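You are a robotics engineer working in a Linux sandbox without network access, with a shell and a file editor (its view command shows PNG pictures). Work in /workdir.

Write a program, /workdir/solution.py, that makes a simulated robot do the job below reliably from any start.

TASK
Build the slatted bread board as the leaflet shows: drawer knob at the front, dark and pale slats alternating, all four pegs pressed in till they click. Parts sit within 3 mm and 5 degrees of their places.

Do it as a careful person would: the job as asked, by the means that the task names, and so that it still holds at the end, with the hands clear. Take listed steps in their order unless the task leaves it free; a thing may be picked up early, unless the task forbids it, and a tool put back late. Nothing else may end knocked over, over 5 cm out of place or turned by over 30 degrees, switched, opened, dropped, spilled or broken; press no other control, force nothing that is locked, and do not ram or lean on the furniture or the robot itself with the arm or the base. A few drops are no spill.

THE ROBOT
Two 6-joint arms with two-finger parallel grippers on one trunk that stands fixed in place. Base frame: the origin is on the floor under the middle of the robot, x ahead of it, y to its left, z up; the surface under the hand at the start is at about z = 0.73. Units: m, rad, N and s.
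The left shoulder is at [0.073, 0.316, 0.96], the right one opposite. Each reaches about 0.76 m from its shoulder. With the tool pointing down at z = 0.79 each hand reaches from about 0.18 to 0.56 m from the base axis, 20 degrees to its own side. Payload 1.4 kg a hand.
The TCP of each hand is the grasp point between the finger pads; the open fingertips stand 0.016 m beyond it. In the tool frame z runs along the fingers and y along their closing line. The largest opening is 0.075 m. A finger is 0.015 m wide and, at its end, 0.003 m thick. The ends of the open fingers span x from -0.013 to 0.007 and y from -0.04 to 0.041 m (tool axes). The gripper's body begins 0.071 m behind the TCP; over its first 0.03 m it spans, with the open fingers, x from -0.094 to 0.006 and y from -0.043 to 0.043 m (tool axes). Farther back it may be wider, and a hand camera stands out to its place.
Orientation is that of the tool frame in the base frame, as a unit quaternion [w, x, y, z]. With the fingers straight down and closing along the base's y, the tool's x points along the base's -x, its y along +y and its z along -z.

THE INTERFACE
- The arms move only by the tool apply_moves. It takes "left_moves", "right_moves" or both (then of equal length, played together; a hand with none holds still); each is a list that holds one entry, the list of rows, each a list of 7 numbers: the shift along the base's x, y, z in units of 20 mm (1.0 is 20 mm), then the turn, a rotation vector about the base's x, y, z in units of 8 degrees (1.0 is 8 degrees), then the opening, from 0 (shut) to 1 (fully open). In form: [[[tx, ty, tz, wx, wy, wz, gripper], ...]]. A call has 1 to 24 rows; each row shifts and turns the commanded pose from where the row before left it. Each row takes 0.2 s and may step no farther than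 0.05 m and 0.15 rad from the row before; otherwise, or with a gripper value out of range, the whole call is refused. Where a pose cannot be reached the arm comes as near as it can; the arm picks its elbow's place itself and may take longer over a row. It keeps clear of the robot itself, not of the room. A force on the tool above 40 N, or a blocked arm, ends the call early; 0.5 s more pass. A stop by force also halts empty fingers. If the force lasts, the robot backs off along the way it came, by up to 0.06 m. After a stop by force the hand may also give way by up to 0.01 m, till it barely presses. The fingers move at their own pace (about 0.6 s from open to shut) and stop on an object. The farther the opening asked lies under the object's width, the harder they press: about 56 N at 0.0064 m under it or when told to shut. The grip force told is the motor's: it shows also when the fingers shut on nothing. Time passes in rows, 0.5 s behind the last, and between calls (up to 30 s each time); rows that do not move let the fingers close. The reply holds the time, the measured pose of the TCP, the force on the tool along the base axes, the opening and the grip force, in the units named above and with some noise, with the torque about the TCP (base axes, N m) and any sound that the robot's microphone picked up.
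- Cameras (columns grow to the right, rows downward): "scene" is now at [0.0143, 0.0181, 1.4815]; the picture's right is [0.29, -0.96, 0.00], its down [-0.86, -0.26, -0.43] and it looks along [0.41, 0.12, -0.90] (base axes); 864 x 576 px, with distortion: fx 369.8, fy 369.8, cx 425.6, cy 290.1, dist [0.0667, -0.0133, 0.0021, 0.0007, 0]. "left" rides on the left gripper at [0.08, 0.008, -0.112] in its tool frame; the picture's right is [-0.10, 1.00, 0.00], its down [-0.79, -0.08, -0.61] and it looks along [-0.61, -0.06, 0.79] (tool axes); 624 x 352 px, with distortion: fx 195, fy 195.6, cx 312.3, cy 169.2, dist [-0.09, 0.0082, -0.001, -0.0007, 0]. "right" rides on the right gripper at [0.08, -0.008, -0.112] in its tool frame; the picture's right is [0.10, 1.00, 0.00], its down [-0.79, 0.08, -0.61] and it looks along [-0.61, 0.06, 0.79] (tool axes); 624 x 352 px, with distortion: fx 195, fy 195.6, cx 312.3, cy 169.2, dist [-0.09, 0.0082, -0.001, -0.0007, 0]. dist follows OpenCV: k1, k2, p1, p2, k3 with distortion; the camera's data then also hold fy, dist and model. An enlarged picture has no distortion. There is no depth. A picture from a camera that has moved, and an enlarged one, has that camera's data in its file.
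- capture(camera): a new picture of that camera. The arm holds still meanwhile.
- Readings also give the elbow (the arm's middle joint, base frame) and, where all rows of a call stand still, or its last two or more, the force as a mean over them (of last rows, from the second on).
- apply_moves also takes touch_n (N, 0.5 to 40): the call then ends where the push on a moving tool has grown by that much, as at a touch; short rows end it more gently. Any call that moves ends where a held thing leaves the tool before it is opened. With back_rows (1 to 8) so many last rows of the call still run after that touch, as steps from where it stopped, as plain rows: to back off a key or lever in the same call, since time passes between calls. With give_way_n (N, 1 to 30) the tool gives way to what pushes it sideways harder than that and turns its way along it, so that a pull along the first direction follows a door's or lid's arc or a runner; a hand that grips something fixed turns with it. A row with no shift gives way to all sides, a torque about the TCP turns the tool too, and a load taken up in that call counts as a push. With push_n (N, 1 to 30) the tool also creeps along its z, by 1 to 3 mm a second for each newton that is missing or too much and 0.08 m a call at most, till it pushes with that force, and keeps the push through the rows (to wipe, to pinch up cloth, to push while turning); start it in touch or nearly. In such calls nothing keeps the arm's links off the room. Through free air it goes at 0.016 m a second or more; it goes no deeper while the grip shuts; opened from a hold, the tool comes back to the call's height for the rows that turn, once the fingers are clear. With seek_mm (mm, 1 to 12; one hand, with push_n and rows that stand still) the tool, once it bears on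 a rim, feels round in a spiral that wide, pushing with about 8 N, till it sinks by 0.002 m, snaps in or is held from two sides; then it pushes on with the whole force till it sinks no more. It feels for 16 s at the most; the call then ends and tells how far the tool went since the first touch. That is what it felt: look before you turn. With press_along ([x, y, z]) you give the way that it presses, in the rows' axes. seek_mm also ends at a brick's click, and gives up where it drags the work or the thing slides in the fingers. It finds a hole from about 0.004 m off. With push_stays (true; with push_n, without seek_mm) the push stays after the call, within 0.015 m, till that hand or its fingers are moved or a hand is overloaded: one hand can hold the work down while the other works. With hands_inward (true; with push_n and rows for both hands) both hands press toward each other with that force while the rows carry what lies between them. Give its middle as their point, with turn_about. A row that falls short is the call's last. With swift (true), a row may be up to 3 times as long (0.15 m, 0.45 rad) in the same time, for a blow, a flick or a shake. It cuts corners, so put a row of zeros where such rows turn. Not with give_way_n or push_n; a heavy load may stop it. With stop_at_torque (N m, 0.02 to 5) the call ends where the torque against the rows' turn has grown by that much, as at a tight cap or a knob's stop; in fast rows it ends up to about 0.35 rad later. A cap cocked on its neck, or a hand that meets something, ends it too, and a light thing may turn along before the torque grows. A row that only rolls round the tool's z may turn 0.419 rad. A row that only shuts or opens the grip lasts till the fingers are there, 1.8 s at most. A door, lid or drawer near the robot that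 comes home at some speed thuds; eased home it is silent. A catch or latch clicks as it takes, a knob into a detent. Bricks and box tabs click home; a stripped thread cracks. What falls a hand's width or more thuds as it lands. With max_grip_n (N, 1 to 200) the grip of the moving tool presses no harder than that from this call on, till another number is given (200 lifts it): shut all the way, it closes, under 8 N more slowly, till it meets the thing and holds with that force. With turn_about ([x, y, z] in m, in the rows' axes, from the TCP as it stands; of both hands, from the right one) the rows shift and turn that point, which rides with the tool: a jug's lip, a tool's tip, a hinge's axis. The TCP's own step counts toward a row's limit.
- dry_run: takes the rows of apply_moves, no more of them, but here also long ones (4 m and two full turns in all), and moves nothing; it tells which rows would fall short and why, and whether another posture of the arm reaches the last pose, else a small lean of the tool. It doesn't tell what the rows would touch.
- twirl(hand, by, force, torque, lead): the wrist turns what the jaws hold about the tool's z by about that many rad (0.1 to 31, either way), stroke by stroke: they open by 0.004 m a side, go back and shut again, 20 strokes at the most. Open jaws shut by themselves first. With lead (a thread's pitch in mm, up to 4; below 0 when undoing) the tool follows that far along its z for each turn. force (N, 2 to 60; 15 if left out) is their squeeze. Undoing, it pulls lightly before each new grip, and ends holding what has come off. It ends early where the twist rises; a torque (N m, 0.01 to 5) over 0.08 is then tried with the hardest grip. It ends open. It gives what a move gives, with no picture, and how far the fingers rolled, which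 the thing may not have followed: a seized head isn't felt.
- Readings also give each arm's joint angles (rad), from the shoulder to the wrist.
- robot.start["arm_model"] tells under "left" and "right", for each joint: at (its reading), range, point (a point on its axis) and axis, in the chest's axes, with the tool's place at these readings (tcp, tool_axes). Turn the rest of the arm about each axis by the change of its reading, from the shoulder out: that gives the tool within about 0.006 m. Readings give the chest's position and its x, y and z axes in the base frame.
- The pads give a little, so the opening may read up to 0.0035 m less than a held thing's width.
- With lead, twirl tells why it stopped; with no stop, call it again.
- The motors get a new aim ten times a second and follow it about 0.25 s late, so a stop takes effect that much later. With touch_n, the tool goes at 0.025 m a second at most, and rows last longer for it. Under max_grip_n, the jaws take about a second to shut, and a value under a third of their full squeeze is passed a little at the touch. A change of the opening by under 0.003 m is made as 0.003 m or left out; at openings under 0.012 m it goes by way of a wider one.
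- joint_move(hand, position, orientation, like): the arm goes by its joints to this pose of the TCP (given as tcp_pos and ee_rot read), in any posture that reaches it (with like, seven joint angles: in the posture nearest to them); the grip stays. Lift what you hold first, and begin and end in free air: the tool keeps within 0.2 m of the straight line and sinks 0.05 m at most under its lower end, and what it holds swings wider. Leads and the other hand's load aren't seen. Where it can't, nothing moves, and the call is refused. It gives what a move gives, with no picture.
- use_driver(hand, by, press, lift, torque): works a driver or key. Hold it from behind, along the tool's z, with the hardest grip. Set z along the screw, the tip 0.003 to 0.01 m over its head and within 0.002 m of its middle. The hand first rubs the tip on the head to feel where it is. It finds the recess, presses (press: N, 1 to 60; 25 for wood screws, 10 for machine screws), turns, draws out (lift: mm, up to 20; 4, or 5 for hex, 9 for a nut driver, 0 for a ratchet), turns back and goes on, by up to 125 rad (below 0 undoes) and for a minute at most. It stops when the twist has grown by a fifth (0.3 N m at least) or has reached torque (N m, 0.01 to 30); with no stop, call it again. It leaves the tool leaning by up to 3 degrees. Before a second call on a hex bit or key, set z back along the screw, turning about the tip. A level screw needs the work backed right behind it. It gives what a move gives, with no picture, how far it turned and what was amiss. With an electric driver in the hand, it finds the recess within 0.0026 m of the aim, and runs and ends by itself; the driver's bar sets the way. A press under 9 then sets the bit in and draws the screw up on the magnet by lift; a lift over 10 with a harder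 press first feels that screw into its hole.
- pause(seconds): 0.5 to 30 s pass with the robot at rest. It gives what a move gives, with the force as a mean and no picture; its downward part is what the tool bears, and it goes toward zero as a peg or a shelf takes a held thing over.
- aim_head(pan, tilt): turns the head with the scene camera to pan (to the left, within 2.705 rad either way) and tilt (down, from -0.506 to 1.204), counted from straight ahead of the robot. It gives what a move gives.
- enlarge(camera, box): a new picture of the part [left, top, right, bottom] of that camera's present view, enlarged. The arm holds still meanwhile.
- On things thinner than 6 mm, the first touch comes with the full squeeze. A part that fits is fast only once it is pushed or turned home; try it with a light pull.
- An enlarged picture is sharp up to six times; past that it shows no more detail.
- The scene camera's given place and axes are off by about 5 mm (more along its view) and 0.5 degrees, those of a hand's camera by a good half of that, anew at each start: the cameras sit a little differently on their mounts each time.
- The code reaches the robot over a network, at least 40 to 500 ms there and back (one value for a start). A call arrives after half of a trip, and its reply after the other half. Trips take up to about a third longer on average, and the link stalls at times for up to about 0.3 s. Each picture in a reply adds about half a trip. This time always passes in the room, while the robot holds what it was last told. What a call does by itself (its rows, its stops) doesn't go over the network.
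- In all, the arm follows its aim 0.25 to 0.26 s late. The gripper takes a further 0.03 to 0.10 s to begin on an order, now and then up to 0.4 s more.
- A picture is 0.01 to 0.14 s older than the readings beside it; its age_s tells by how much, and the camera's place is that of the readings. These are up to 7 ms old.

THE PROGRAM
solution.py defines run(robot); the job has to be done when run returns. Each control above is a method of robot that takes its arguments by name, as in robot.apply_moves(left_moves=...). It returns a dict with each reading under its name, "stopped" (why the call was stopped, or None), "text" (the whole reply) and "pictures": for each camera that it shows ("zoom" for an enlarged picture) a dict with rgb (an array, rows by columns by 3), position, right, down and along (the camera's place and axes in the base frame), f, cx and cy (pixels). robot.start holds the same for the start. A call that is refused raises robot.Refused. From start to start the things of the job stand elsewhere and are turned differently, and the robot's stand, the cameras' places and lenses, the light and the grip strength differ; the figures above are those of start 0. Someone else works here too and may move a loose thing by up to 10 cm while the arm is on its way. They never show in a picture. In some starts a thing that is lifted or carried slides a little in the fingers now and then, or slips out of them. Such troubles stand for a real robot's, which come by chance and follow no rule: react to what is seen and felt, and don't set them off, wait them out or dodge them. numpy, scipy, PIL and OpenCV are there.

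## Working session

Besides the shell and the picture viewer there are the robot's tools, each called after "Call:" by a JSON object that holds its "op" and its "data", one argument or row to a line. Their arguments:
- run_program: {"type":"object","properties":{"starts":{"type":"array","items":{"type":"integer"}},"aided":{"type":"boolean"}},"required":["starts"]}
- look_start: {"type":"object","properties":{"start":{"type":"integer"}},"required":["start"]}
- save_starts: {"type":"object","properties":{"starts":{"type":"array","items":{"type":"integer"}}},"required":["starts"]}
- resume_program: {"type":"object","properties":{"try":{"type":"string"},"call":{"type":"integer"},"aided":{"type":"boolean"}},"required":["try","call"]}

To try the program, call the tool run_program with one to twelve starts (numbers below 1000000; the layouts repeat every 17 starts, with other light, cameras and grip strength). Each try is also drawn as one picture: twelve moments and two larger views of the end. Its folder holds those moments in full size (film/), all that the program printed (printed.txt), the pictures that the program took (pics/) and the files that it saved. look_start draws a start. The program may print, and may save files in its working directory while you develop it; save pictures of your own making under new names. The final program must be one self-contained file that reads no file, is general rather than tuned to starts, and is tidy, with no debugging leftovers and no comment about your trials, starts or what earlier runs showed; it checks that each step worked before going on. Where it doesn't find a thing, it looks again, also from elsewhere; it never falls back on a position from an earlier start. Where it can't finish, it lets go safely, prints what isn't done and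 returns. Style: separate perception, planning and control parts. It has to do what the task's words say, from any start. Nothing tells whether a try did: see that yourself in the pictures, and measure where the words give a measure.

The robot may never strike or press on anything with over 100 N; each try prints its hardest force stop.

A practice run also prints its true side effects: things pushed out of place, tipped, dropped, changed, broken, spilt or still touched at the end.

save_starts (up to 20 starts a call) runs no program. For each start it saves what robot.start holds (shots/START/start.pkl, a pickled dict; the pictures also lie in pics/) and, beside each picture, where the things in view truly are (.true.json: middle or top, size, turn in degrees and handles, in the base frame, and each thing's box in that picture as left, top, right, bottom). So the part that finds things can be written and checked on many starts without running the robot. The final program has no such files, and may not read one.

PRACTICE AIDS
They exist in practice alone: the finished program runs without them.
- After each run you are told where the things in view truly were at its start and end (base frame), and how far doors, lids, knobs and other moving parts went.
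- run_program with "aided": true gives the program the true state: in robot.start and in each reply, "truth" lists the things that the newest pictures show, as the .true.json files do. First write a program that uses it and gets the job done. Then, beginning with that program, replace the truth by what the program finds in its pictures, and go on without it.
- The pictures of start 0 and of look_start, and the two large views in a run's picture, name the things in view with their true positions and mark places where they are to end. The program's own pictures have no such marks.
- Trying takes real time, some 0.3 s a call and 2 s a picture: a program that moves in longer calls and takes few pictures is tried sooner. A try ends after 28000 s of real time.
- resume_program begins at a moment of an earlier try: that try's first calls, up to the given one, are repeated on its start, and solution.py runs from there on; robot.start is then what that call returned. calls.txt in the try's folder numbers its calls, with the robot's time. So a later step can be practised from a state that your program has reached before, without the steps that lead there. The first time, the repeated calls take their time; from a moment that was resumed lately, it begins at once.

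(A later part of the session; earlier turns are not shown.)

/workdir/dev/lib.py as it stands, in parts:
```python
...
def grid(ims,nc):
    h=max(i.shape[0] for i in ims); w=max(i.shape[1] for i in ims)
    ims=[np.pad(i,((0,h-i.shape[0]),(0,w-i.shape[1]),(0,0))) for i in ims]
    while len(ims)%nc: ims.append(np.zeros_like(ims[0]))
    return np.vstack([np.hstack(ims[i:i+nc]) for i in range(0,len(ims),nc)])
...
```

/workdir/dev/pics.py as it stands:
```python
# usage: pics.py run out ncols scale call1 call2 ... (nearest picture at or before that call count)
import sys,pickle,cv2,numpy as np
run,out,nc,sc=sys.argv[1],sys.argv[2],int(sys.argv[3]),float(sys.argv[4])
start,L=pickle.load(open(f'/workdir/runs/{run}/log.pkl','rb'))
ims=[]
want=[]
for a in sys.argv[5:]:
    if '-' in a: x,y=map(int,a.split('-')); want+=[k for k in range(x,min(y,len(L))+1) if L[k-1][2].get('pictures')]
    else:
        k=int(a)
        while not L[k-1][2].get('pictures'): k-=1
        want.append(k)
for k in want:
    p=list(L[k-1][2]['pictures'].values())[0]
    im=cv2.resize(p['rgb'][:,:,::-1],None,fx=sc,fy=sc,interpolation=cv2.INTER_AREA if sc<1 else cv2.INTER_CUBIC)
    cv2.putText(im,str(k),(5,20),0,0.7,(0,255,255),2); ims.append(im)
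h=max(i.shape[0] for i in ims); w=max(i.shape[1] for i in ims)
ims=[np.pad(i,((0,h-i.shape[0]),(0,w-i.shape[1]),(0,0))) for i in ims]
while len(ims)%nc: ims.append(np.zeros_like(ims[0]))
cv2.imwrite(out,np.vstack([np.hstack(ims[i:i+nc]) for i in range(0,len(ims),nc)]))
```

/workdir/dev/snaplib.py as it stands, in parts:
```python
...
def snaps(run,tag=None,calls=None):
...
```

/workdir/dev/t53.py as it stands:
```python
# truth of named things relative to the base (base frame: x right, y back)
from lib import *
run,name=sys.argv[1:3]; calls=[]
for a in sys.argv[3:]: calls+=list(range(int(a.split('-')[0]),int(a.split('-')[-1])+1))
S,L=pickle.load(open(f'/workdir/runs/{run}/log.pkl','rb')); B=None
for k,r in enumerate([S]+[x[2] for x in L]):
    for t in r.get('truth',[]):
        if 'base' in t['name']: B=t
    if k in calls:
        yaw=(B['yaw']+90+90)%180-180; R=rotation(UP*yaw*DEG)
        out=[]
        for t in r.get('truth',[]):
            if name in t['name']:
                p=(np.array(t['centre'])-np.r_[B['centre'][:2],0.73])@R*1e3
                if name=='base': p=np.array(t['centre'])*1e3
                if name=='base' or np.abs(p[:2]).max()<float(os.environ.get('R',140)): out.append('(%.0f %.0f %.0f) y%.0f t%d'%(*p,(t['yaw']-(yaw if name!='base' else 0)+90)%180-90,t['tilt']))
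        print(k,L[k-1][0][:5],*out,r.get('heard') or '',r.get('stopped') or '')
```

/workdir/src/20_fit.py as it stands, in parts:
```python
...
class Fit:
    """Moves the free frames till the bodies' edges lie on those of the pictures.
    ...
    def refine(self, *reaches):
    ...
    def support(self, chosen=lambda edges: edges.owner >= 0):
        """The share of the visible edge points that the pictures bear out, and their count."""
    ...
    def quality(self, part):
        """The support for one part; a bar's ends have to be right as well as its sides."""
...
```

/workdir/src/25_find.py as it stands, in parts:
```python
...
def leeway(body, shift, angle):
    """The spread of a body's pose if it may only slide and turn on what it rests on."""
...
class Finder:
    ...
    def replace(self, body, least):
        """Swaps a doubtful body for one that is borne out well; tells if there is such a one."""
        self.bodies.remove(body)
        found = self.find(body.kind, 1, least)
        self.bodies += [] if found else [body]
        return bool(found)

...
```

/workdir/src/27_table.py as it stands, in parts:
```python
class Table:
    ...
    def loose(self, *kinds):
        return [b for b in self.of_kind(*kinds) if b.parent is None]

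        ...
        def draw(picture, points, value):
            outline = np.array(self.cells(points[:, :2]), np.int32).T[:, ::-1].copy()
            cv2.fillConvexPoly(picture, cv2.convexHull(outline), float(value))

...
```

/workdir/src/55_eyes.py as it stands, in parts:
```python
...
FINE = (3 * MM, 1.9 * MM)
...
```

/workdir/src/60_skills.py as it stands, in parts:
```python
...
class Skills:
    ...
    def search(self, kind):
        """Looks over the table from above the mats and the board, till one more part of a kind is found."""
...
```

```bash
cd /workdir && grep -n "press\|SOUND" runs/019_start155/notes.txt | cut -c1-150 | sed -n '/press /,$p' | head -70
```

```text
434:583 870 press right [ 0.5  0.9  0.8  1.2 -0.2 -0.7]
435:585 873 pressing 12 felt [-0.3  0.4  3.4] seen [-0.1 -0.4  3.7] aside [0. 0.] [1.5 0.8 5.2]
436:587 875 pressing 17 felt [-5.4 -2.1 -0.5] seen [-5.1 -2.9  1.5] aside [0.1 0.6] [-3.  -2.7  9.8]
437:589 877 pressing 20 felt [ -4.6  -1.2 -10.2] seen [-4.6 -1.6 -8.7] aside [7.8 4.8] [-3.8 -2.1  8.7]
438:590 879 SOUND snap
441:600 898 press left [-0.4  0.9  0.9  1.4  0.3  1.5]
442:602 901 pressing 12 felt [0.4 0.6 2.5] seen [ 1.4 -0.   2.3] aside [0. 0.] [ 1.5 -0.2  4.5]
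443:604 903 pressing 17 felt [-1.9  1.1 -1.5] seen [ 0.   0.9 -0.2] aside [-2.1  0.1] [-2.9  0.  11.6]
444:606 905 pressing 20 felt [-2.9  0.3 -8.9] seen [-0.9  0.4 -7.9] aside [-2.2 -1.3] [0.4 1.9 8.8]
445:608 907 pressing 20 felt [ -2.3   1.1 -19.7] seen [ -0.6   0.4 -18.9] aside [-0.8 -1.9] [-0.9  1.3  7.5]
446:609 909 SOUND snap
449:616 922 press left [-1.   0.7  1.1  1.3 -0.3 -1.5]
450:618 926 pressing 12 felt [-0.8 -0.3  2.9] seen [-0.7 -1.   3.1] aside [0. 0.] [-0.1 -0.1  4.8]
451:620 928 pressing 17 felt [-2.2  1.6 -0.6] seen [-2.6  0.1  0.7] aside [1.  1.5] [-1.   0.3 10.3]
452:622 929 pressing 20 felt [-1.3  2.4 -6.6] seen [-1.7  0.8 -5.6] aside [4.8 1.3] [-1.2 -0.5 10.5]
453:624 931 pressing 20 felt [ -1.    2.9 -14.5] seen [ -1.9   0.8 -12.9] aside [7.4 0.1] [-1.9 -2.  10.5]
454:625 933 SOUND snap
457:633 945 press left [-0.7  0.3  1.8  1.  -0.3 -1.6]
458:635 948 pressing 12 felt [ 1.4 -0.5  2.1] seen [ 1.  -1.5  1.8] aside [0. 0.] [0.5 1.1 5.8]
459:637 950 pressing 17 felt [-1.   2.1 -0.2] seen [-1.2 -0.1  0.3] aside [-1.5  2.2] [ 2.3 -0.3 11.6]
460:639 952 pressing 20 felt [-0.5  2.6 -4.3] seen [-0.6  0.5 -4.4] aside [0.3 2.3] [ 0.5 -0.7  9.4]
461:641 954 pressing 20 felt [-0.   2.3 -9.9] seen [-0.5  0.1 -9.6] aside [1.1 1.6] [-0.1  0.1  7.9]
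462:643 956 pressing 22 felt [  0.4   2.3 -14.6] seen [ -0.   -0.1 -14.4] aside [1.9 1.4] [-0.6 -0.2  9. ]
463:645 958 pressing 22 felt [ -0.1   2.7 -19.5] seen [ -0.   -0.1 -19.4] aside [1.9 1.5] [ 0.4 -0.3  8.9]
464:647 960 pressing 24 felt [  0.5   2.3 -22.1] seen [  0.2  -0.4 -21.3] aside [2.  1.7] [ 0.1 -1.6 18.6]
465:649 962 pressing 24 felt [ -1.    3.4 -23.9] seen [  0.4  -0.6 -21.4] aside [1.6 2.2] [ 0.1  0.1 24.3]
466:651 964 pressing 26 felt [ -1.7   4.2 -24.8] seen [  0.4  -0.6 -21.4] aside [1.1 3.2] [-0.7 -0.9 26. ]
467:653 966 pressing 26 felt [ -2.7   4.8 -27. ] seen [  0.4  -0.6 -21.4] aside [0.5 4. ] [-1.  -0.2 26.7]
468:655 967 pressing 26 felt [ -2.8   5.  -27.5] seen [  0.5  -0.7 -21.4] aside [-0.1  4.9] [ 0.2 -1.2 31.2]
469:657 969 pressing 26 felt [ -3.1   4.7 -27.5] seen [  0.4  -0.8 -21.4] aside [-0.8  5.9] [-0.8 -0.2 32.5]
493:673 1003 press left [-0.7  0.3  1.8  1.   0.3  1.6]
494:675 1006 pressing 12 felt [ 0.4 -0.1 -7.2] seen [ 1.1 -0.5 -7.3] aside [0. 0.] [-0.9 -0.1  0.8]
495:677 1008 pressing 17 felt [ -5.4   3.8 -12.1] seen [ -4.2   3.8 -12.6] aside [-1.7  0.8] [ 0.7 -1.2 -1.2]
496:679 1010 pressing 20 felt [ -0.6  -0.1 -17.6] seen [  0.8  -0.5 -17.9] aside [ 4.7 -4.9] [-0.5  1.4  0.4]
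497:681 1012 pressing 20 felt [ -1.7   1.  -22. ] seen [ -0.2   0.4 -21.2] aside [ 3.5 -4.2] [-1.   1.5 11.5]
498:683 1014 pressing 22 felt [ -2.    1.  -22.5] seen [ -0.2   0.5 -21.3] aside [ 3.9 -4.9] [-1.6  1.4 21.1]
499:685 1016 pressing 22 felt [ -2.2   1.  -22.6] seen [ -0.2   0.5 -21.4] aside [ 4.2 -5.6] [-1.2  0.5 21.4]
500:687 1017 pressing 24 felt [ -2.5   0.8 -22.9] seen [ -0.2   0.5 -21.4] aside [ 4.4 -6.3] [-0.4  1.6 25.3]
501:689 1019 pressing 24 felt [ -2.2   1.3 -23. ] seen [ -0.2   0.5 -21.4] aside [ 4.8 -7.1] [-1.8  1.3 25.8]
502:691 1021 pressing 26 felt [ -2.5   1.1 -23.4] seen [ -0.1   0.5 -21.4] aside [ 5.1 -7.9] [-1.1  1.  25.9]
503:693 1023 pressing 26 felt [ -2.9   1.3 -23.8] seen [ -0.2   0.5 -21.5] aside [ 5.3 -8.6] [-1.4  0.  26. ]
504:695 1024 pressing 26 felt [ -3.    1.5 -24.7] seen [ -0.2   0.5 -21.5] aside [ 5.5 -9.3] [-0.7  2.6 26.7]
505:697 1026 pressing 26 felt [ -3.5   1.7 -25.3] seen [ -0.1   0.5 -21.4] aside [  5.8 -10. ] [-0.9  1.5 27. ]
529:712 1061 press left [-0.7  0.3  1.9  0.9  0.2  1.2]
530:714 1064 pressing 12 felt [ 0.4  0.3 -6.5] seen [ 0.9 -0.1 -7. ] aside [0. 0.] [-0.4 -0.9  1.7]
531:716 1066 pressing 17 felt [ -4.7   4.1 -11.7] seen [ -3.8   3.8 -12.1] aside [-1.3  0.1] [0.5 0.1 0.3]
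532:718 1068 pressing 20 felt [ -1.4   0.4 -18.3] seen [ -0.6   0.5 -18.8] aside [ 4.5 -5.6] [-2.2  0.7 -0.5]
533:720 1070 pressing 20 felt [ -2.3   0.6 -22. ] seen [ -1.    0.7 -21.6] aside [ 5.4 -6.4] [-0.4  0.9 11.4]
534:722 1072 pressing 22 felt [ -2.6   0.9 -22.9] seen [ -1.    0.7 -21.8] aside [ 6.9 -7.4] [-1.9  2.1 23.8]
535:724 1074 pressing 22 felt [ -2.5   1.1 -23.1] seen [ -0.9   0.7 -21.8] aside [ 8.4 -8.4] [-0.9  0.4 25.2]
536:726 1076 pressing 24 felt [ -2.7   1.5 -23.9] seen [ -0.9   0.7 -21.9] aside [ 9.7 -9.4] [-1.8  0.9 26.2]
537:728 1078 pressing 24 felt [ -3.4   1.8 -25.4] seen [ -0.9   0.7 -21.9] aside [ 11.1 -10.4] [-2.1  2.1 27.3]
538:730 1079 pressing 26 felt [ -3.7   2.4 -26.5] seen [ -0.8   0.6 -21.9] aside [ 12.  -11.4] [-1.3  1.7 27.5]
539:732 1081 pressing 26 felt [ -5.    3.4 -27.5] seen [ -0.7   0.6 -21.8] aside [ 12. -12.] [-2.1  1.9 30.1]
540:734 1083 pressing 26 felt [ -5.6   3.5 -27.8] seen [ -0.7   0.6 -21.9] aside [ 12. -12.] [-1.8  2.9 33.5]
541:736 1085 pressing 26 felt [ -5.6   3.6 -27.9] seen [ -0.7   0.6 -21.9] aside [ 12. -12.] [-0.3  1.1 34.2]
565:753 1118 press left [-0.7  0.3  1.8  1.1 -0.2 -1.9]
566:755 1121 pressing 12 felt [-0.7 -0.7 -7.8] seen [-0.7 -2.4 -7.6] aside [0. 0.] [-1.2  1.4 -0.3]
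567:757 1123 pressing 17 felt [ -1.2   5.4 -11.6] seen [ -2.3   3.2 -12. ] aside [1.1 3.6] [ 0.1 -2.  -0.4]
568:759 1125 pressing 20 felt [  1.2   2.2 -16.8] seen [  1.2   0.7 -17. ] aside [ 4.6 -1.1] [ 0.2  0.4 -0.9]
569:761 1127 pressing 20 felt [  0.2   0.6 -21. ] seen [  0.2  -0.9 -20.7] aside [ 2.8 -2.1] [-1.1  1.3  5.5]
570:763 1129 pressing 22 felt [  0.2   0.5 -22.2] seen [  0.2  -1.  -20.9] aside [ 2.4 -0.7] [ 0.7  0.  16.6]
571:765 1130 pressing 22 felt [  0.7   1.5 -22.6] seen [  0.1  -1.  -21. ] aside [2.2 0.8] [ 1.5 -0.7 21.2]
572:767 1132 pressing 24 felt [  0.8   2.2 -22.9] seen [  0.1  -0.9 -21.1] aside [2.  2.2] [-0.3  0.4 23.6]
573:769 1134 pressing 24 felt [  0.2   3.  -23.4] seen [  0.1  -0.9 -21.1] aside [1.9 3.7] [-0.5 -1.2 23. ]
574:771 1135 pressing 26 felt [  0.1   3.1 -23.4] seen [  0.1  -0.9 -21.1] aside [1.6 5. ] [-1.  -1.2 22.8]
575:773 1137 pressing 26 felt [ -0.7   3.8 -24. ] seen [  0.1  -0.9 -21.1] aside [1.4 6.4] [-1.3 -0.5 25.8]
576:775 1139 pressing 26 felt [ -0.9   4.1 -24.3] seen [  0.2  -0.8 -21.2] aside [1.3 7.7] [-0.9 -1.  25.1]
577:777 1140 pressing 26 felt [ -0.9   4.2 -24.4] seen [  0.2  -0.7 -21.2] aside [1. 9.] [-0.8 -0.9 26. ]
```

```bash
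cd /workdir && python3 - <<'E'
import glob,re
rows=[]
for f in sorted(glob.glob('runs/01[5-9]_*/notes.txt')):
    cur=None
    for l in open(f):
        w=l.split()
        if len(w)<3: continue
        if w[2]=='press': cur=dict(run=f[5:17],k=w[0],z=[],F=[],click=False); rows.append(cur)
        elif w[2]=='pressing' and cur is not None:
            m=re.search(r'seen \[([^\]]*)\]',l); cur['z'].append(30+float(m[1].split()[2])); cur['F'].append(int(w[3]))
        elif w[2]=='SOUND' and cur is not None and ('click' in l or 'snap' in l): cur['click']=True
import numpy as np
print(len(rows),sum(r['click'] for r in rows))
last=np.array([r['z'][-1] for r in rows if r['click'] and r['z']])
print('seen depth in the picture before the click',np.sort(last)[:30].round(1),np.percentile(last,[25,50,75,100]))
print('steps',np.bincount([len(r['z']) for r in rows]))
for r in rows:
    if not r['click'] or r['z'][-1]<9.6: print(r['run'],r['k'],r['click'],np.round(r['z'],1))
E
```

```text
219 215
seen depth in the picture before the click [10.3 10.5 10.5 10.7 10.8 10.8 10.9 11.  11.1 11.1 11.2 11.2 11.2 11.3
 11.3 11.3 11.3 11.4 11.4 11.5 11.5 11.5 11.5 11.5 11.6 11.6 11.6 11.7
 11.7 11.7] [12.45 14.3  16.6  22.6 ]
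steps [  0   0   0  24 121  37  25   7   0   1   0   0   4]
019_start155 633 False [31.8 30.3 25.6 20.4 15.6 10.6  8.7  8.6  8.6  8.6  8.6  8.6]
019_start155 673 False [22.7 17.4 12.1  8.8  8.7  8.6  8.6  8.6  8.6  8.5  8.5  8.6]
019_start155 712 False [23.  17.9 11.2  8.4  8.2  8.2  8.1  8.1  8.1  8.2  8.1  8.1]
019_start155 753 False [22.4 18.  13.   9.3  9.1  9.   8.9  8.9  8.9  8.9  8.8  8.8]
```

```bash
cd /workdir && python3 - <<'E'
import pickle
S,L=pickle.load(open('runs/019_start155/log.pkl','rb'))
for k in (608,643,644,645,646):
    n,kw,r=L[k]; print(k+1,n,list(r.keys()) if k in(644,) else '',r.get('heard'),'|',r['text'][:160].replace('\n',' / '),'...',r['text'][-260:].replace('\n',' / '))
for k in (585,595,640,660):
    print(k,[(t['centre'],t['foot_top_z'],t['tilt']) for t in L[k][2].get('truth',[]) if 'peg' in t['name']])
E
grep -n "depth" runs/019_start155/notes.txt | sed -n '9,16p'
```

```text
609 apply_moves  snap | time_s: 908.7 / left_tcp_pos: [0.4932, 0.1089, 0.813] / left_ee_rot: [0.066, 0.815, 0.566, -0.108] / left_wrist_force: [-1.2, 1.5, 17.1] / left_torque: [0.01, -0.03, -0 ... 3] / right_elbow: [-0.0469, -0.2991, 1.1909] / left joints allow a turn about the tool's z of: [0.524, -3.665] / chest position: [-0.0002, 0.0001, 0.9599] / chest axes: [[1.0, 0.0, 0.0003], [0.0, 1.0, 0.0], [-0.0003, 0.0, 1.0]] / head pan, tilt: [0.148, 1.1] / heard: snap
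644 apply_moves  None | time_s: 958.0 / left_tcp_pos: [0.3, 0.1096, 0.8175] / left_ee_rot: [0.114, -0.419, 0.899, 0.055] / left_wrist_force: [0.4, -0.3, 8.9] / left_torque: [0.0, -0.02, 0.0] / l ... , 1.566, 0.003] / right_elbow: [-0.0469, -0.2991, 1.1909] / left joints allow a turn about the tool's z of: [3.84, -0.349] / chest position: [-0.0001, 0.0001, 0.9599] / chest axes: [[1.0, 0.0, 0.0001], [0.0, 1.0, 0.0], [-0.0001, 0.0, 1.0]] / head pan, tilt: [0.148, 1.1]
645 enlarge ['stopped', 'text', '0.96 times; it has an f, cx and cy of its own', 'truth', 'pictures'] None | 0.96 times; it has an f, cx and cy of its own ... 0.96 times; it has an f, cx and cy of its own
646 apply_moves  None | time_s: 960.0 / left_tcp_pos: [0.3006, 0.1091, 0.8148] / left_ee_rot: [0.114, -0.419, 0.899, 0.055] / left_wrist_force: [0.1, -1.6, 18.6] / left_torque: [-0.01, 0.02, 0 ... 64, 0.003] / right_elbow: [-0.0469, -0.2991, 1.1909] / left joints allow a turn about the tool's z of: [3.84, -0.349] / chest position: [-0.0002, -0.0, 0.9599] / chest axes: [[1.0, 0.0, 0.0002], [0.0, 1.0, 0.0001], [-0.0002, -0.0001, 1.0]] / head pan, tilt: [0.148, 1.1]
647 enlarge  None | 0.96 times; it has an f, cx and cy of its own ... 0.96 times; it has an f, cx and cy of its own
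585 [([0.304, -0.067, 0.792], [0.76, 0.824], 4), ([0.498, -0.065, 0.79], [0.758, 0.821], 1)]
595 [([0.304, -0.066, 0.792], [0.76, 0.824], 3), ([0.498, -0.064, 0.768], [0.737, 0.799], 0)]
640 [([0.302, -0.067, 0.768], [0.737, 0.799], 0), ([0.498, -0.064, 0.768], [0.737, 0.799], 0)]
660 [([0.302, -0.067, 0.768], [0.737, 0.799], 0), ([0.498, -0.064, 0.768], [0.737, 0.799], 0)]
476:662 977 depth 0.91 [88. 98.  8.]
477:662 977 depth 0.85 [-88.  98.   8.]
478:662 977 depth 0.92 [ 88.  -98.    8.6]
479:662 977 depth 0.91 [-88.  -98.    8.6]
487:666 977 depth 0.89 [88.  98.   9.5]
488:666 977 depth 0.88 [-88.   98.    8.1]
489:666 977 depth 0.94 [ 88. -98.  11.]
490:666 977 depth 0.94 [-88.  -98.   12.9]
```

```bash
cd /workdir && awk '$1>=170 && $1<=260' runs/019_start160/notes.txt | cut -c1-170; cd dev; python3 t53.py 019_start160 "dark slat" 183 186 190 192 195 200 215 260 2>&1 | tail -40
```

```text
171 234 try 0.85
171 234 try 0.84
171 234 board 0.85 [-0.7  0.5  0.  -0.   0.   0.1] [-0.2  0.   0.1]
171 234 check drawer 0.77 [ 1.  -0.6  0. ]
171 234 MOVE dark slat 7 left 0.04 0 False w 12.00 p 0.00
173 239 seen dark 0.80 0.80 [ 0.3 -0.2 -0.  -0.  -0.   0.1]
175 241 seen dark 0.83 0.83 [-0.2  0.3  0.  -0.  -0.  -0.1]
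177 243 shut 11.10 [ 0.4 -0.4 -0.7 -0.  -0.1 -0.1]
179 245 held 1.00 [18] [ 0.1  0.  -0.1 -0.1  0.1  0.3]
182 253 seen base 0.87 0.87 [0.2 0.2 0.  0.  0.  0.1]
183 253 second [  0.8 754. ] [0.1 0.1 2.3]
183 253 held 0.69 [16 35] [-0.1 -0.2 -0.1  0.   0.4 -0. ]
183 253 slid? 0.93 [22 34] [-0.4 -0.3 -1.1  0.2  2.5  0.3]
185 256 seen base 0.87 0.87 [-0.1  0.1  0.   0.  -0.  -0.1]
186 256 second [  0.8 742. ] [-0.1  0.   2.5]
186 256 held 0.73 [36 35] [-0.1  0.1  0.1  0.1  0.3 -0. ]
189 260 aimed [ 1.  -0.8  0.5  0.3 -0.9  0.5]
191 268 felt [-2.  -0.3  1.7 -2.7 -0.3  1.9]
192 268 held 0.89 [19] [-0.   0.2 -0.   0.  -1.  -0.2]
192 268 gate 2.30 [-1.3 -0.3  0.8 -1.6 -0.3  1.4 -1.7 -0.3  1.3]
194 271 MOVE dark slat 5 left 0.04 0 False w 12.00 p 0.00
197 278 seen dark 0.76 0.76 [ 0.2 -0.4  0.  -0.  -0.   0. ]
199 280 seen dark 0.85 0.85 [-0.1  0.3  0.  -0.  -0.   0. ]
201 283 shut 11.10 [-0.3 -0.3 -0.2 -0.1  0.2 -0.2]
203 285 held 1.00 [21] [ 0.6  0.  -0.1 -0.1 -0.   0.2]
206 293 seen base 0.69 0.70 [0.6 0.5 0.  0.  0.  0.1]
207 293 second [  0.7 584. ] [ 0.6 -0.4  2.6]
207 293 held 0.88 [21 19] [-0.1 -0.3 -0.1  0.1  0.5 -0.4]
209 296 seen base 0.67 0.67 [-0.2  0.   0.   0.   0.  -0. ]
210 296 second [  0.7 584. ] [ 0.3 -0.4  2.9]
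210 296 held 0.89 [31 14] [-0.2 -0.3  0.   0.1  0.3 -0.2]
212 299 aimed [-0.2 -0.3 -0.   0.1 -0.3  0.2]
214 307 felt [-1.1  0.3 -0.  -1.1  0.3 -0.8]
215 307 held 0.87 [23] [ 0.   0.4 -0.  -0.   0.5 -0.1]
215 307 gate 2.30 [-0.1 -0.5 -0.5 -0.3 -0.5 -0.7 -0.3 -0.5 -0.6]
217 310 MOVE dark slat 3 left 0.04 0 False w 12.00 p 0.00
220 318 seen dark 0.88 0.88 [ 0.5 -0.1  0.  -0.   0.   0.2]
222 320 seen dark 0.81 0.83 [-0.2  0.2  0.  -0.  -0.  -0.2]
224 322 shut 11.10 [ 0.2 -0.4 -0.2 -0.1 -0.  -0.2]
226 324 held 0.95 [20] [ 0.   0.  -0.1 -0.1  0.   0.2]
229 332 seen base 0.75 0.75 [ 0.3 -0.5  0.  -0.   0.  -0. ]
230 332 second [  0.8 784. ] [ 0.7 -0.2  1.7]
230 332 held 0.73 [ 21 154] [-0.1 -0.   0.2  0.5  0.5  0. ]
233 336 seen base 0.76 0.76 [ 0.7  0.2  0.   0.   0.  -0. ]
234 336 second [  0.7 771. ] [ 1.3 -0.3  1.9]
234 336 held 0.72 [ 38 160] [ 0.  -0.1  0.6  0.3 -0.2 -0.2]
236 339 aimed [-0.1 -0.4  0.1  0.1 -0.4  0.6]
238 347 felt [ 2.  -0.5 -1.1  1.  -0.6 -1. ]
239 347 held 0.93 [29] [-1.1  0.1 -0.   0.  -0.5  0. ]
239 347 gate 2.30 [-1.1  0.5  0.7 -1.1  0.5  0.7 -1.1  0.5  0.7]
241 350 MOVE dark slat 1 left 0.68 0 False w 12.00 p 5.00
243 355 seen dark 0.62 0.62 [ 0.3 -0.2 -0.   0.   0.   0.2]
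245 357 seen dark 0.77 0.77 [ 0.   0.1 -0.   0.  -0.   0.1]
247 359 shut 11.10 [-0.1  0.3  0.  -0.1  0.3  0.2]
249 361 held 1.00 [22] [ 0.1  0.  -0.1  0.   0.1  0.2]
251 366 seen base 0.66 0.66 [-0.5 -0.5  0.  -0.   0.  -0.1]
252 366 second [  0.8 659. ] [0.6 0.2 1.7]
252 366 held 0.80 [ 22 163] [-0.1 -0.2  0.4  0.5  0.7  0.1]
254 369 seen base 0.77 0.77 [0.2 0.2 0.  0.  0.  0.1]
255 369 second [  0.7 646. ] [0.9 0.1 1.2]
255 369 held 0.73 [ 36 163] [ 0.2 -0.2  0.4  0.3 -0.  -0.1]
258 373 aimed [ 0.3 -0.5  0.3  0.7 -0.5 -0.4]
260 381 felt [ 0.2 -0.5  0.5  0.1 -0.5 -0.8]
183 enlar (-2 78 78) y1 t28  
186 enlar (0 77 66) y0 t28  
190 apply (-1 75 53) y0 t13  
192 enlar (-1 76 49) y0 t4  
195 apply (-1 76 49) y0 t4  
200 apply (-1 76 49) y0 t4  
215 enlar (-2 76 49) y0 t4 (-1 25 43) y1 t1  
260 apply (-1 77 48) y0 t7 (-1 26 42) y1 t0 (-0 -26 42) y1 t0 (-0 -79 43) y0 t1  
```

```bash
cd /workdir && awk '$1>=260' runs/019_start160/notes.txt | cut -c1-170 | head -50; cd dev; python3 pics.py 019_start160 ../tmp/a.png 2 1.0 186 192 215 $(grep -n "" ../runs/019_start160/calls.txt | awk -F'[: ]' '$2>262 && $2<272 && $5=="enlarge"{print $2}' | head -2)
```

```text
260 381 felt [ 0.2 -0.5  0.5  0.1 -0.5 -0.8]
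261 381 held 0.86 [29] [-0.2  0.2  0.   0.   0.4 -0. ]
261 381 gate 2.30 [-0.8  0.7  0.3 -1.2  0.7  0.2 -0.9  0.7  0.3]
265 390 try 0.77
265 390 try 0.77
265 390 board 0.77 [-1.1 -0.1 -0.   0.   0.  -0.2] [ 0.1  0.1 -0.2]
265 390 check drawer 0.67 [-0.2  0.1  0.2]
265 390 check dark 0.97 [-4.3 -0.1  2. ]
265 390 check dark 0.99 [-0.4  1.   0. ]
265 390 check dark 0.97 [ 0.2 -0.   0.1]
265 390 check dark 0.96 [-0.3  0.   0.1]
265 390 SETBACK a part isn't in its place
269 390 try 0.92
269 390 try 0.92
269 390 board 0.92 [0.  0.1 0.  0.  0.  0.1] [0.  0.1 0.1]
269 390 check drawer 0.77 [-0.2  0.   0.2]
269 390 gone dark [  1. 174.] 0 [480.4 136.7 772.2]
269 390 found dark [231.6 603.1 732.5] -0.13 [ 0.  -1.1 57.3]
269 390 SETBACK no way was found to fit the dark slat 7
273 390 try 0.88
273 390 try 0.88
273 390 board 0.88 [ 0. -0.  0.  0.  0. -0.] [ 0. -0. -0.]
273 390 check drawer 0.67 [-0.2 -0.   0.1]
273 390 gone dark [ 0.8 65. ] 0 [231.6 603.  732.5]
273 390 found dark [231.5 599.4 733. ] 0.86 [ 0.   2.1 57.3]
273 390 MOVE dark slat 7 left 15.57 0 False w 12.00 p 5.00
275 414 seen dark 0.42 0.42 [ 1.4 -0.5 -4.3 -0.   0.1 -0.1]
275 414 SETBACK a dark has been moved
282 420 try 0.88
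282 420 try 0.88
282 420 board 0.88 [ 0. -0.  0.  0.  0.  0.] [ 0. -0.  0.]
282 420 check drawer 0.67 [-0.2  0.   0.1]
282 420 gone dark [ 0.9 59. ] 0 [232.8 598.5 728.6]
282 420 found dark [231.4 600.7 733.3] 0.78 [ 0.   1.8 57.3]
282 420 MOVE dark slat 7 left 16.29 0 False w 12.00 p 5.00
284 436 seen dark 0.37 0.40 [ 0.9  1.1 -2.9 -0.7  0.1 -0.3]
284 436 SETBACK the dark isn't where it was
```

View /workdir/tmp/a.png

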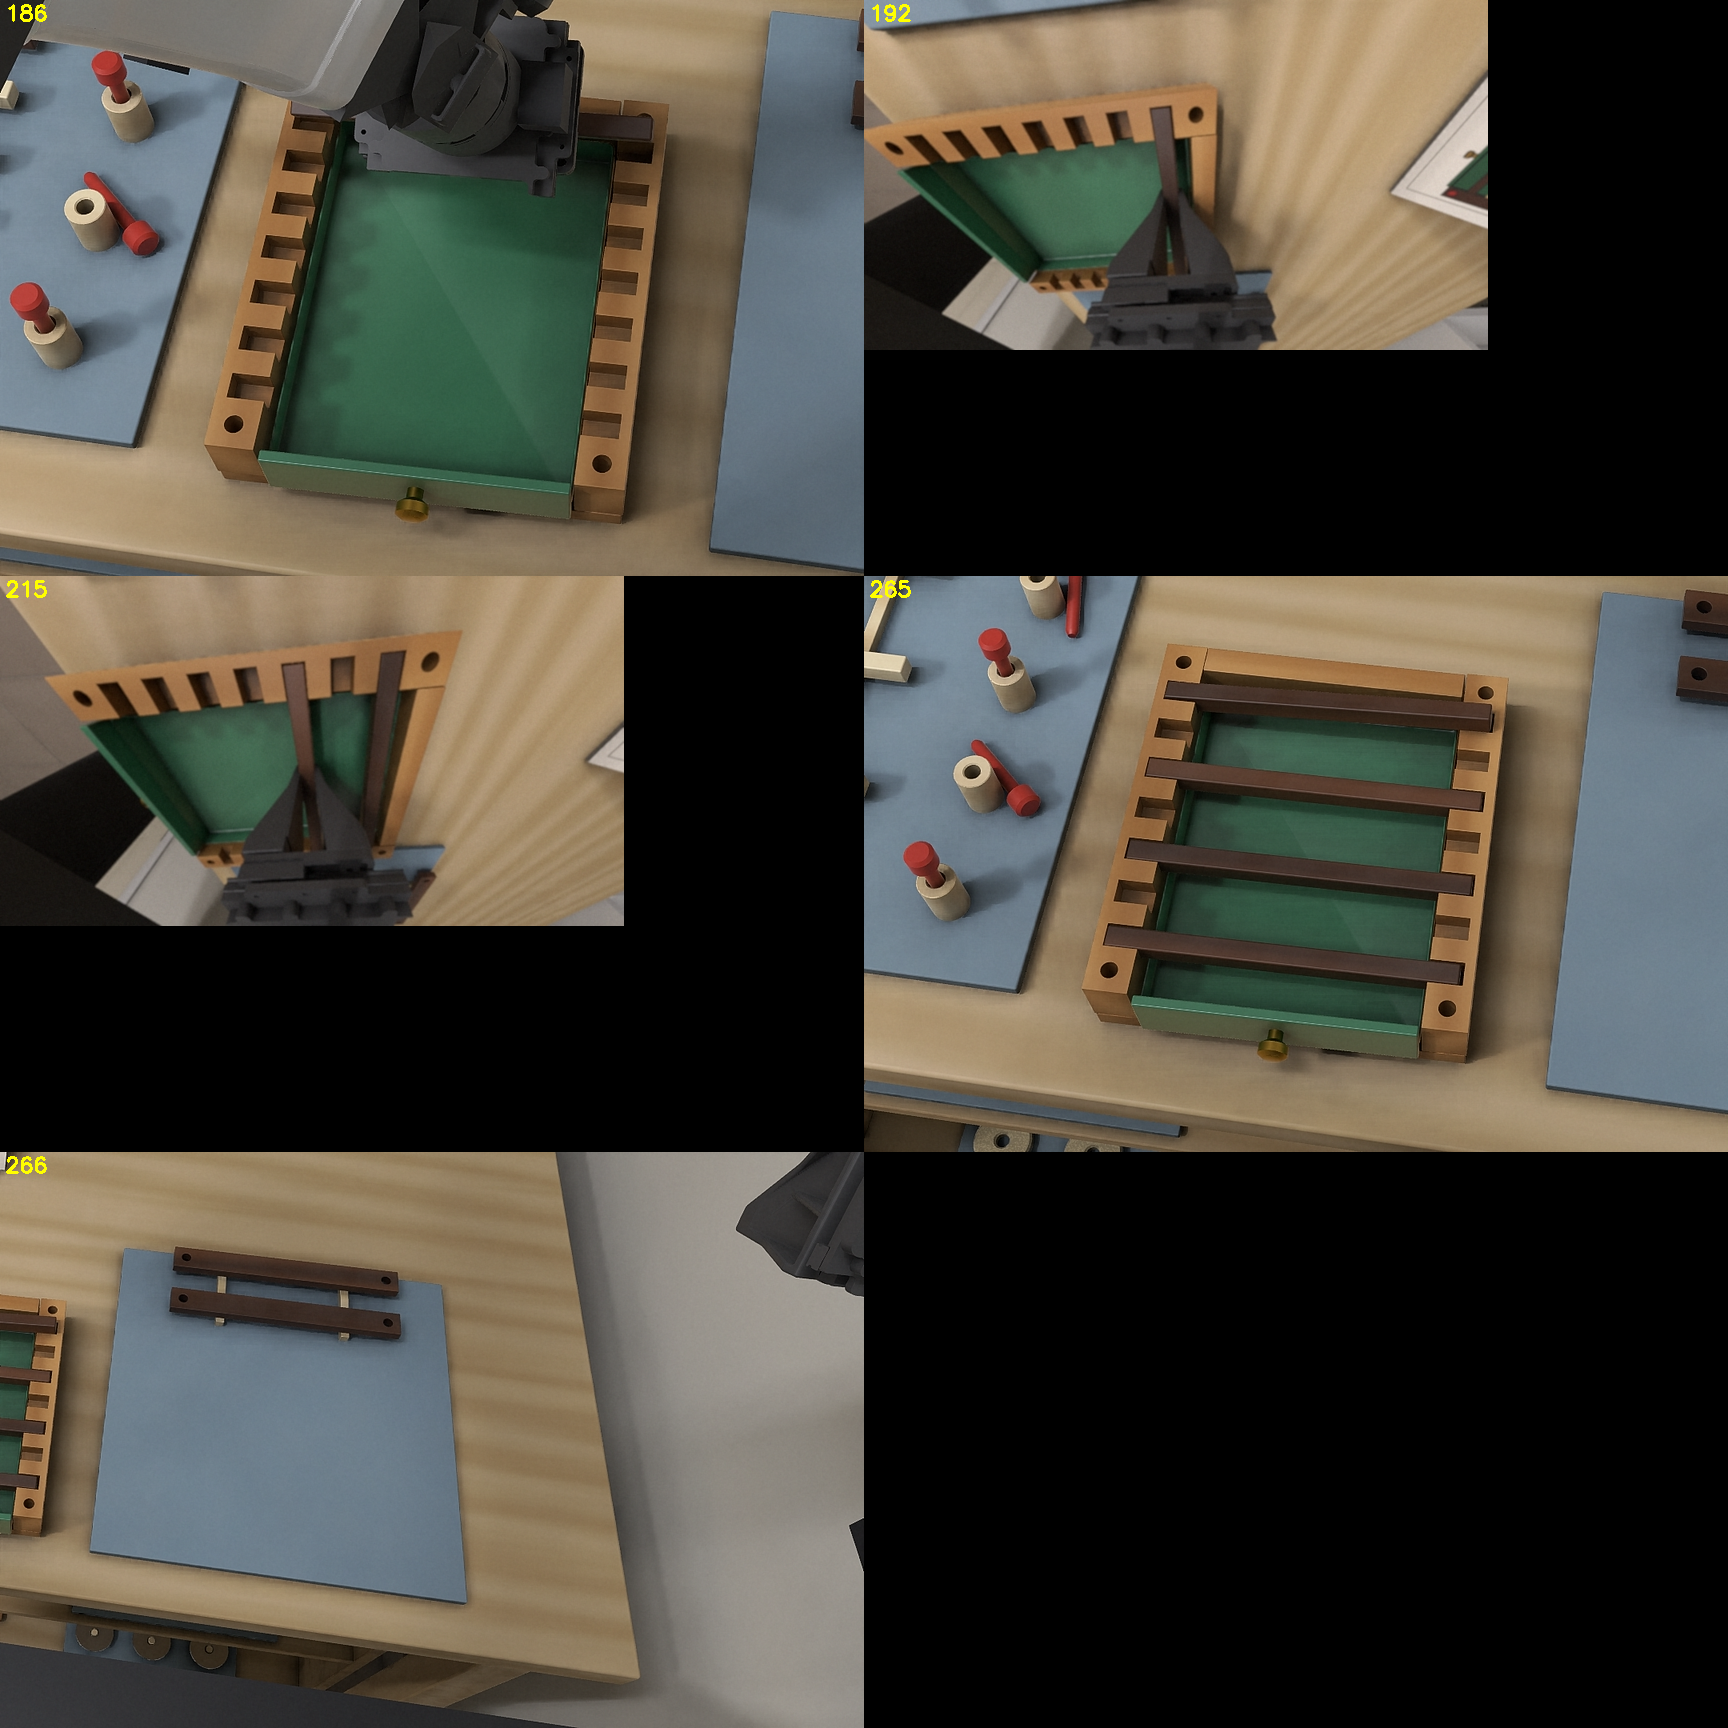

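```bash
cd /workdir/dev && cat > t118.py <<'E'
from snaplib import *
lib.note=say
S=list(snaps('019_start160','survey'))
print([s.k for s in S])
s=S[1]; ims=[]
ph=[b for b in s.table.loose('dark')][0]
f=Fit(s.tiles,s.table.bodies,{ph:leeway(ph,1,1)},[ph]).refine(*FINE); print(f.support(),f.quality(ph),s.table.area)
ims=[draw(f,k,1) for k in range(len(f.edges))]
cv2.imwrite('/workdir/tmp/a.png',grid(ims,2))
E
python3 t118.py; grep -n "NOTCH_DEPTH\|SLAT_Z\|RAIL_TOP\|KEEPER_TOP" ../src/10_shapes.py ../src/00_head.py | head; grep -n '"dark"' ../src/10_shapes.py
```

```text
[269, 273, 282]
(np.float64(0.8307692307692308), 65) 0.3038461538461539 (array([ 0.2 , -0.43]), array([0.7, 0.7]))
../src/10_shapes.py:70:NOTCH_PITCH, NOTCH_WIDTH, NOTCH_DEPTH, NOTCH_END = 26, 12.8, 12, -6.5
../src/10_shapes.py:72:RAIL_TOP = BASE_TOP + RAIL_HEIGHT
../src/10_shapes.py:73:SLAT_Z, KEEPER_TOP = RAIL_TOP - NOTCH_DEPTH, RAIL_TOP + KEEPER_HEIGHT
../src/10_shapes.py:74:PEG_Z = KEEPER_TOP - PEG_SHAFT
../src/10_shapes.py:89:    floor = RAIL_HEIGHT - NOTCH_DEPTH
7:    "green": (66, 122, 85), "dark": (78, 52, 46), "pale": (218, 202, 165),
113:    shape = Shape().box((-12, 12), (-110, 110), (0, KEEPER_HEIGHT), "dark")
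137:    "dark": slat_shape("dark"),
```

View /workdir/tmp/a.png

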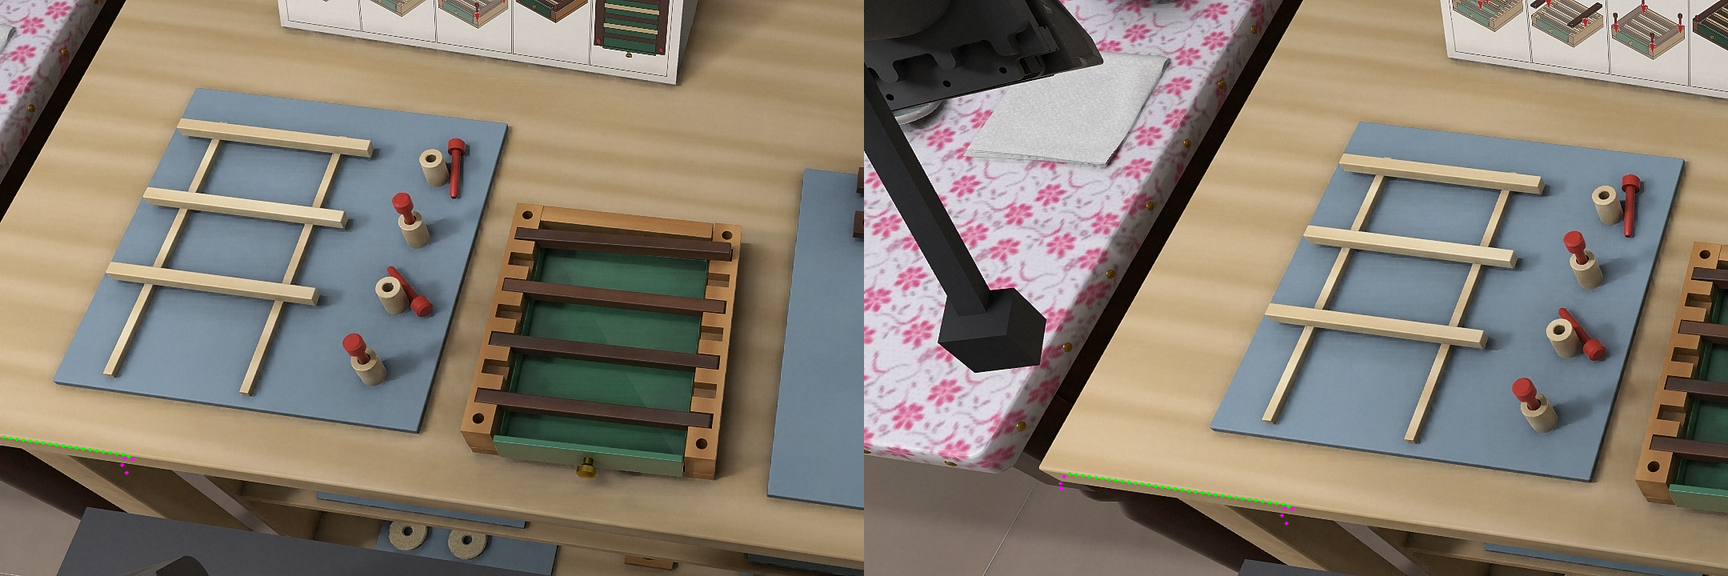

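```bash
cd /workdir && python3 - <<'E'
import glob,re,collections
import numpy as np
rows=[]
for f in sorted(glob.glob('runs/01[5-9]_*/notes.txt')):
    cur=None
    for l in open(f):
        w=l.split()
        if len(w)<3: continue
        if w[2]=='MOVE':
            cur=None
            if 'peg' in w and w[9]=='False':
                cur=dict(run=f[5:17].strip('/'),k=w[0],name=w[3]+' '+w[4],hand=w[6],cost=float(w[7]),p=float(w[-1]),dips=0,aims=0,set=[]); rows.append(cur)
        elif w[2]=='press': cur=None
        elif cur is not None:
            if w[2]=='peck': cur['dips']+=1
            if w[2]=='aimed': cur['aims']+=1
            if w[2]=='SETBACK': cur['set'].append(' '.join(w[3:])[:30])
G=collections.defaultdict(list)
for r in rows: G[r['name'],r['hand'],int(round(r['p']/5)*5)].append(r)
for k in sorted(G):
    g=G[k]; print(k,len(g),'cost %.1f'%np.mean([r['cost'] for r in g]),'aims',[r['aims'] for r in g],'pecks',[r['dips'] for r in g] ,[(r['run'],r['set'][0]) for r in g if r['set']])
E
```

```text
('back left', 'left', 15) 38 cost 0.0 aims [1, 1, 1, 2, 1, 1, 1, 1, 1, 1, 1, 1, 1, 1, 1, 1, 1, 1, 1, 1, 1, 1, 1, 1, 1, 1, 1, 1, 1, 1, 1, 1, 1, 1, 1, 1, 5, 1] pecks [2, 2, 2, 2, 2, 2, 2, 2, 2, 2, 2, 2, 2, 1, 2, 2, 2, 2, 2, 2, 2, 2, 2, 2, 2, 2, 2, 2, 2, 2, 2, 2, 2, 1, 2, 2, 1, 2] [('019_start162', "the peg didn't go in")]
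('back left', 'left', 20) 6 cost 0.3 aims [1, 1, 1, 1, 1, 1] pecks [2, 2, 2, 2, 2, 2] []
('back left', 'left', 25) 3 cost 0.5 aims [1, 1, 1] pecks [2, 2, 2] []
('back left', 'left', 50) 11 cost 4.3 aims [1, 1, 1, 1, 1, 1, 1, 1, 1, 1, 1] pecks [1, 7, 2, 2, 2, 2, 2, 2, 4, 4, 2] []
('back right', 'left', 15) 4 cost 0.1 aims [1, 1, 1, 1] pecks [2, 2, 2, 2] []
('back right', 'left', 20) 5 cost 0.4 aims [1, 1, 1, 1, 1] pecks [2, 2, 2, 2, 2] []
('back right', 'left', 25) 14 cost 0.8 aims [1, 2, 1, 1, 1, 1, 1, 1, 1, 1, 1, 1, 1, 1] pecks [2, 2, 2, 2, 2, 2, 2, 2, 2, 2, 2, 2, 2, 2] []
('back right', 'left', 30) 15 cost 1.8 aims [1, 1, 2, 1, 1, 1, 1, 1, 1, 1, 2, 1, 1, 1, 1] pecks [2, 2, 2, 2, 2, 2, 2, 2, 2, 2, 2, 2, 2, 2, 2] []
('back right', 'left', 35) 9 cost 2.2 aims [1, 1, 1, 1, 1, 1, 1, 1, 1] pecks [2, 2, 2, 1, 2, 2, 2, 2, 2] []
('back right', 'left', 50) 4 cost 4.2 aims [1, 1, 2, 1] pecks [2, 2, 2, 2] []
('back right', 'right', 25) 3 cost 1.3 aims [2, 2, 1] pecks [2, 2, 2] []
('back right', 'right', 35) 3 cost 2.2 aims [2, 1, 1] pecks [2, 4, 1] []
('front left', 'left', 15) 7 cost 0.0 aims [2, 1, 1, 1, 1, 1, 1] pecks [5, 2, 2, 2, 2, 2, 2] [('015_start69', 'stopped in row 2 (left hand): ')]
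('front left', 'left', 20) 8 cost 0.3 aims [1, 1, 1, 1, 1, 1, 1, 1] pecks [2, 3, 2, 2, 2, 1, 2, 5] []
('front left', 'left', 30) 3 cost 1.5 aims [1, 1, 1] pecks [1, 1, 2] []
('front left', 'left', 50) 41 cost 4.3 aims [1, 1, 2, 1, 1, 1, 1, 1, 1, 2, 1, 1, 1, 2, 1, 1, 1, 1, 1, 1, 1, 2, 1, 1, 1, 1, 1, 1, 1, 1, 1, 0, 1, 1, 1, 1, 1, 0, 1, 1, 1] pecks [2, 2, 2, 2, 4, 2, 2, 7, 8, 2, 1, 2, 2, 2, 4, 2, 1, 2, 1, 2, 2, 11, 2, 2, 2, 2, 2, 2, 2, 2, 2, 0, 2, 8, 1, 2, 2, 0, 2, 2, 2] [('015_start69', "a part isn't in its place"), ('018_start151', 'the peg slipped out of the fin'), ('019_start159', 'the peg slipped out of the fin')]
('front right', 'left', 15) 23 cost 0.0 aims [1, 1, 1, 1, 1, 1, 2, 1, 1, 1, 1, 1, 1, 1, 1, 1, 1, 2, 2, 2, 2, 2, 2] pecks [3, 2, 2, 2, 5, 2, 2, 2, 2, 2, 2, 2, 2, 1, 2, 2, 2, 2, 2, 2, 2, 2, 2] []
('front right', 'left', 20) 11 cost 0.4 aims [1, 1, 1, 1, 1, 1, 1, 1, 1, 1, 2] pecks [2, 2, 2, 1, 2, 1, 2, 1, 2, 2, 2] []
('front right', 'left', 25) 4 cost 0.6 aims [1, 1, 1, 1] pecks [2, 2, 2, 1] []
('front right', 'left', 50) 15 cost 4.2 aims [1, 1, 1, 1, 1, 1, 1, 1, 1, 1, 1, 1, 1, 2, 2] pecks [2, 1, 2, 2, 2, 2, 1, 2, 2, 1, 2, 2, 2, 2, 2] []
('front right', 'right', 50) 6 cost 4.2 aims [1, 1, 2, 4, 0, 1] pecks [2, 4, 7, 9, 0, 2] [('018_start152', "the keeper isn't where it was"), ('019_start152', "the peg didn't go in"), ('019_start152', "the keeper isn't where it was")]
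```

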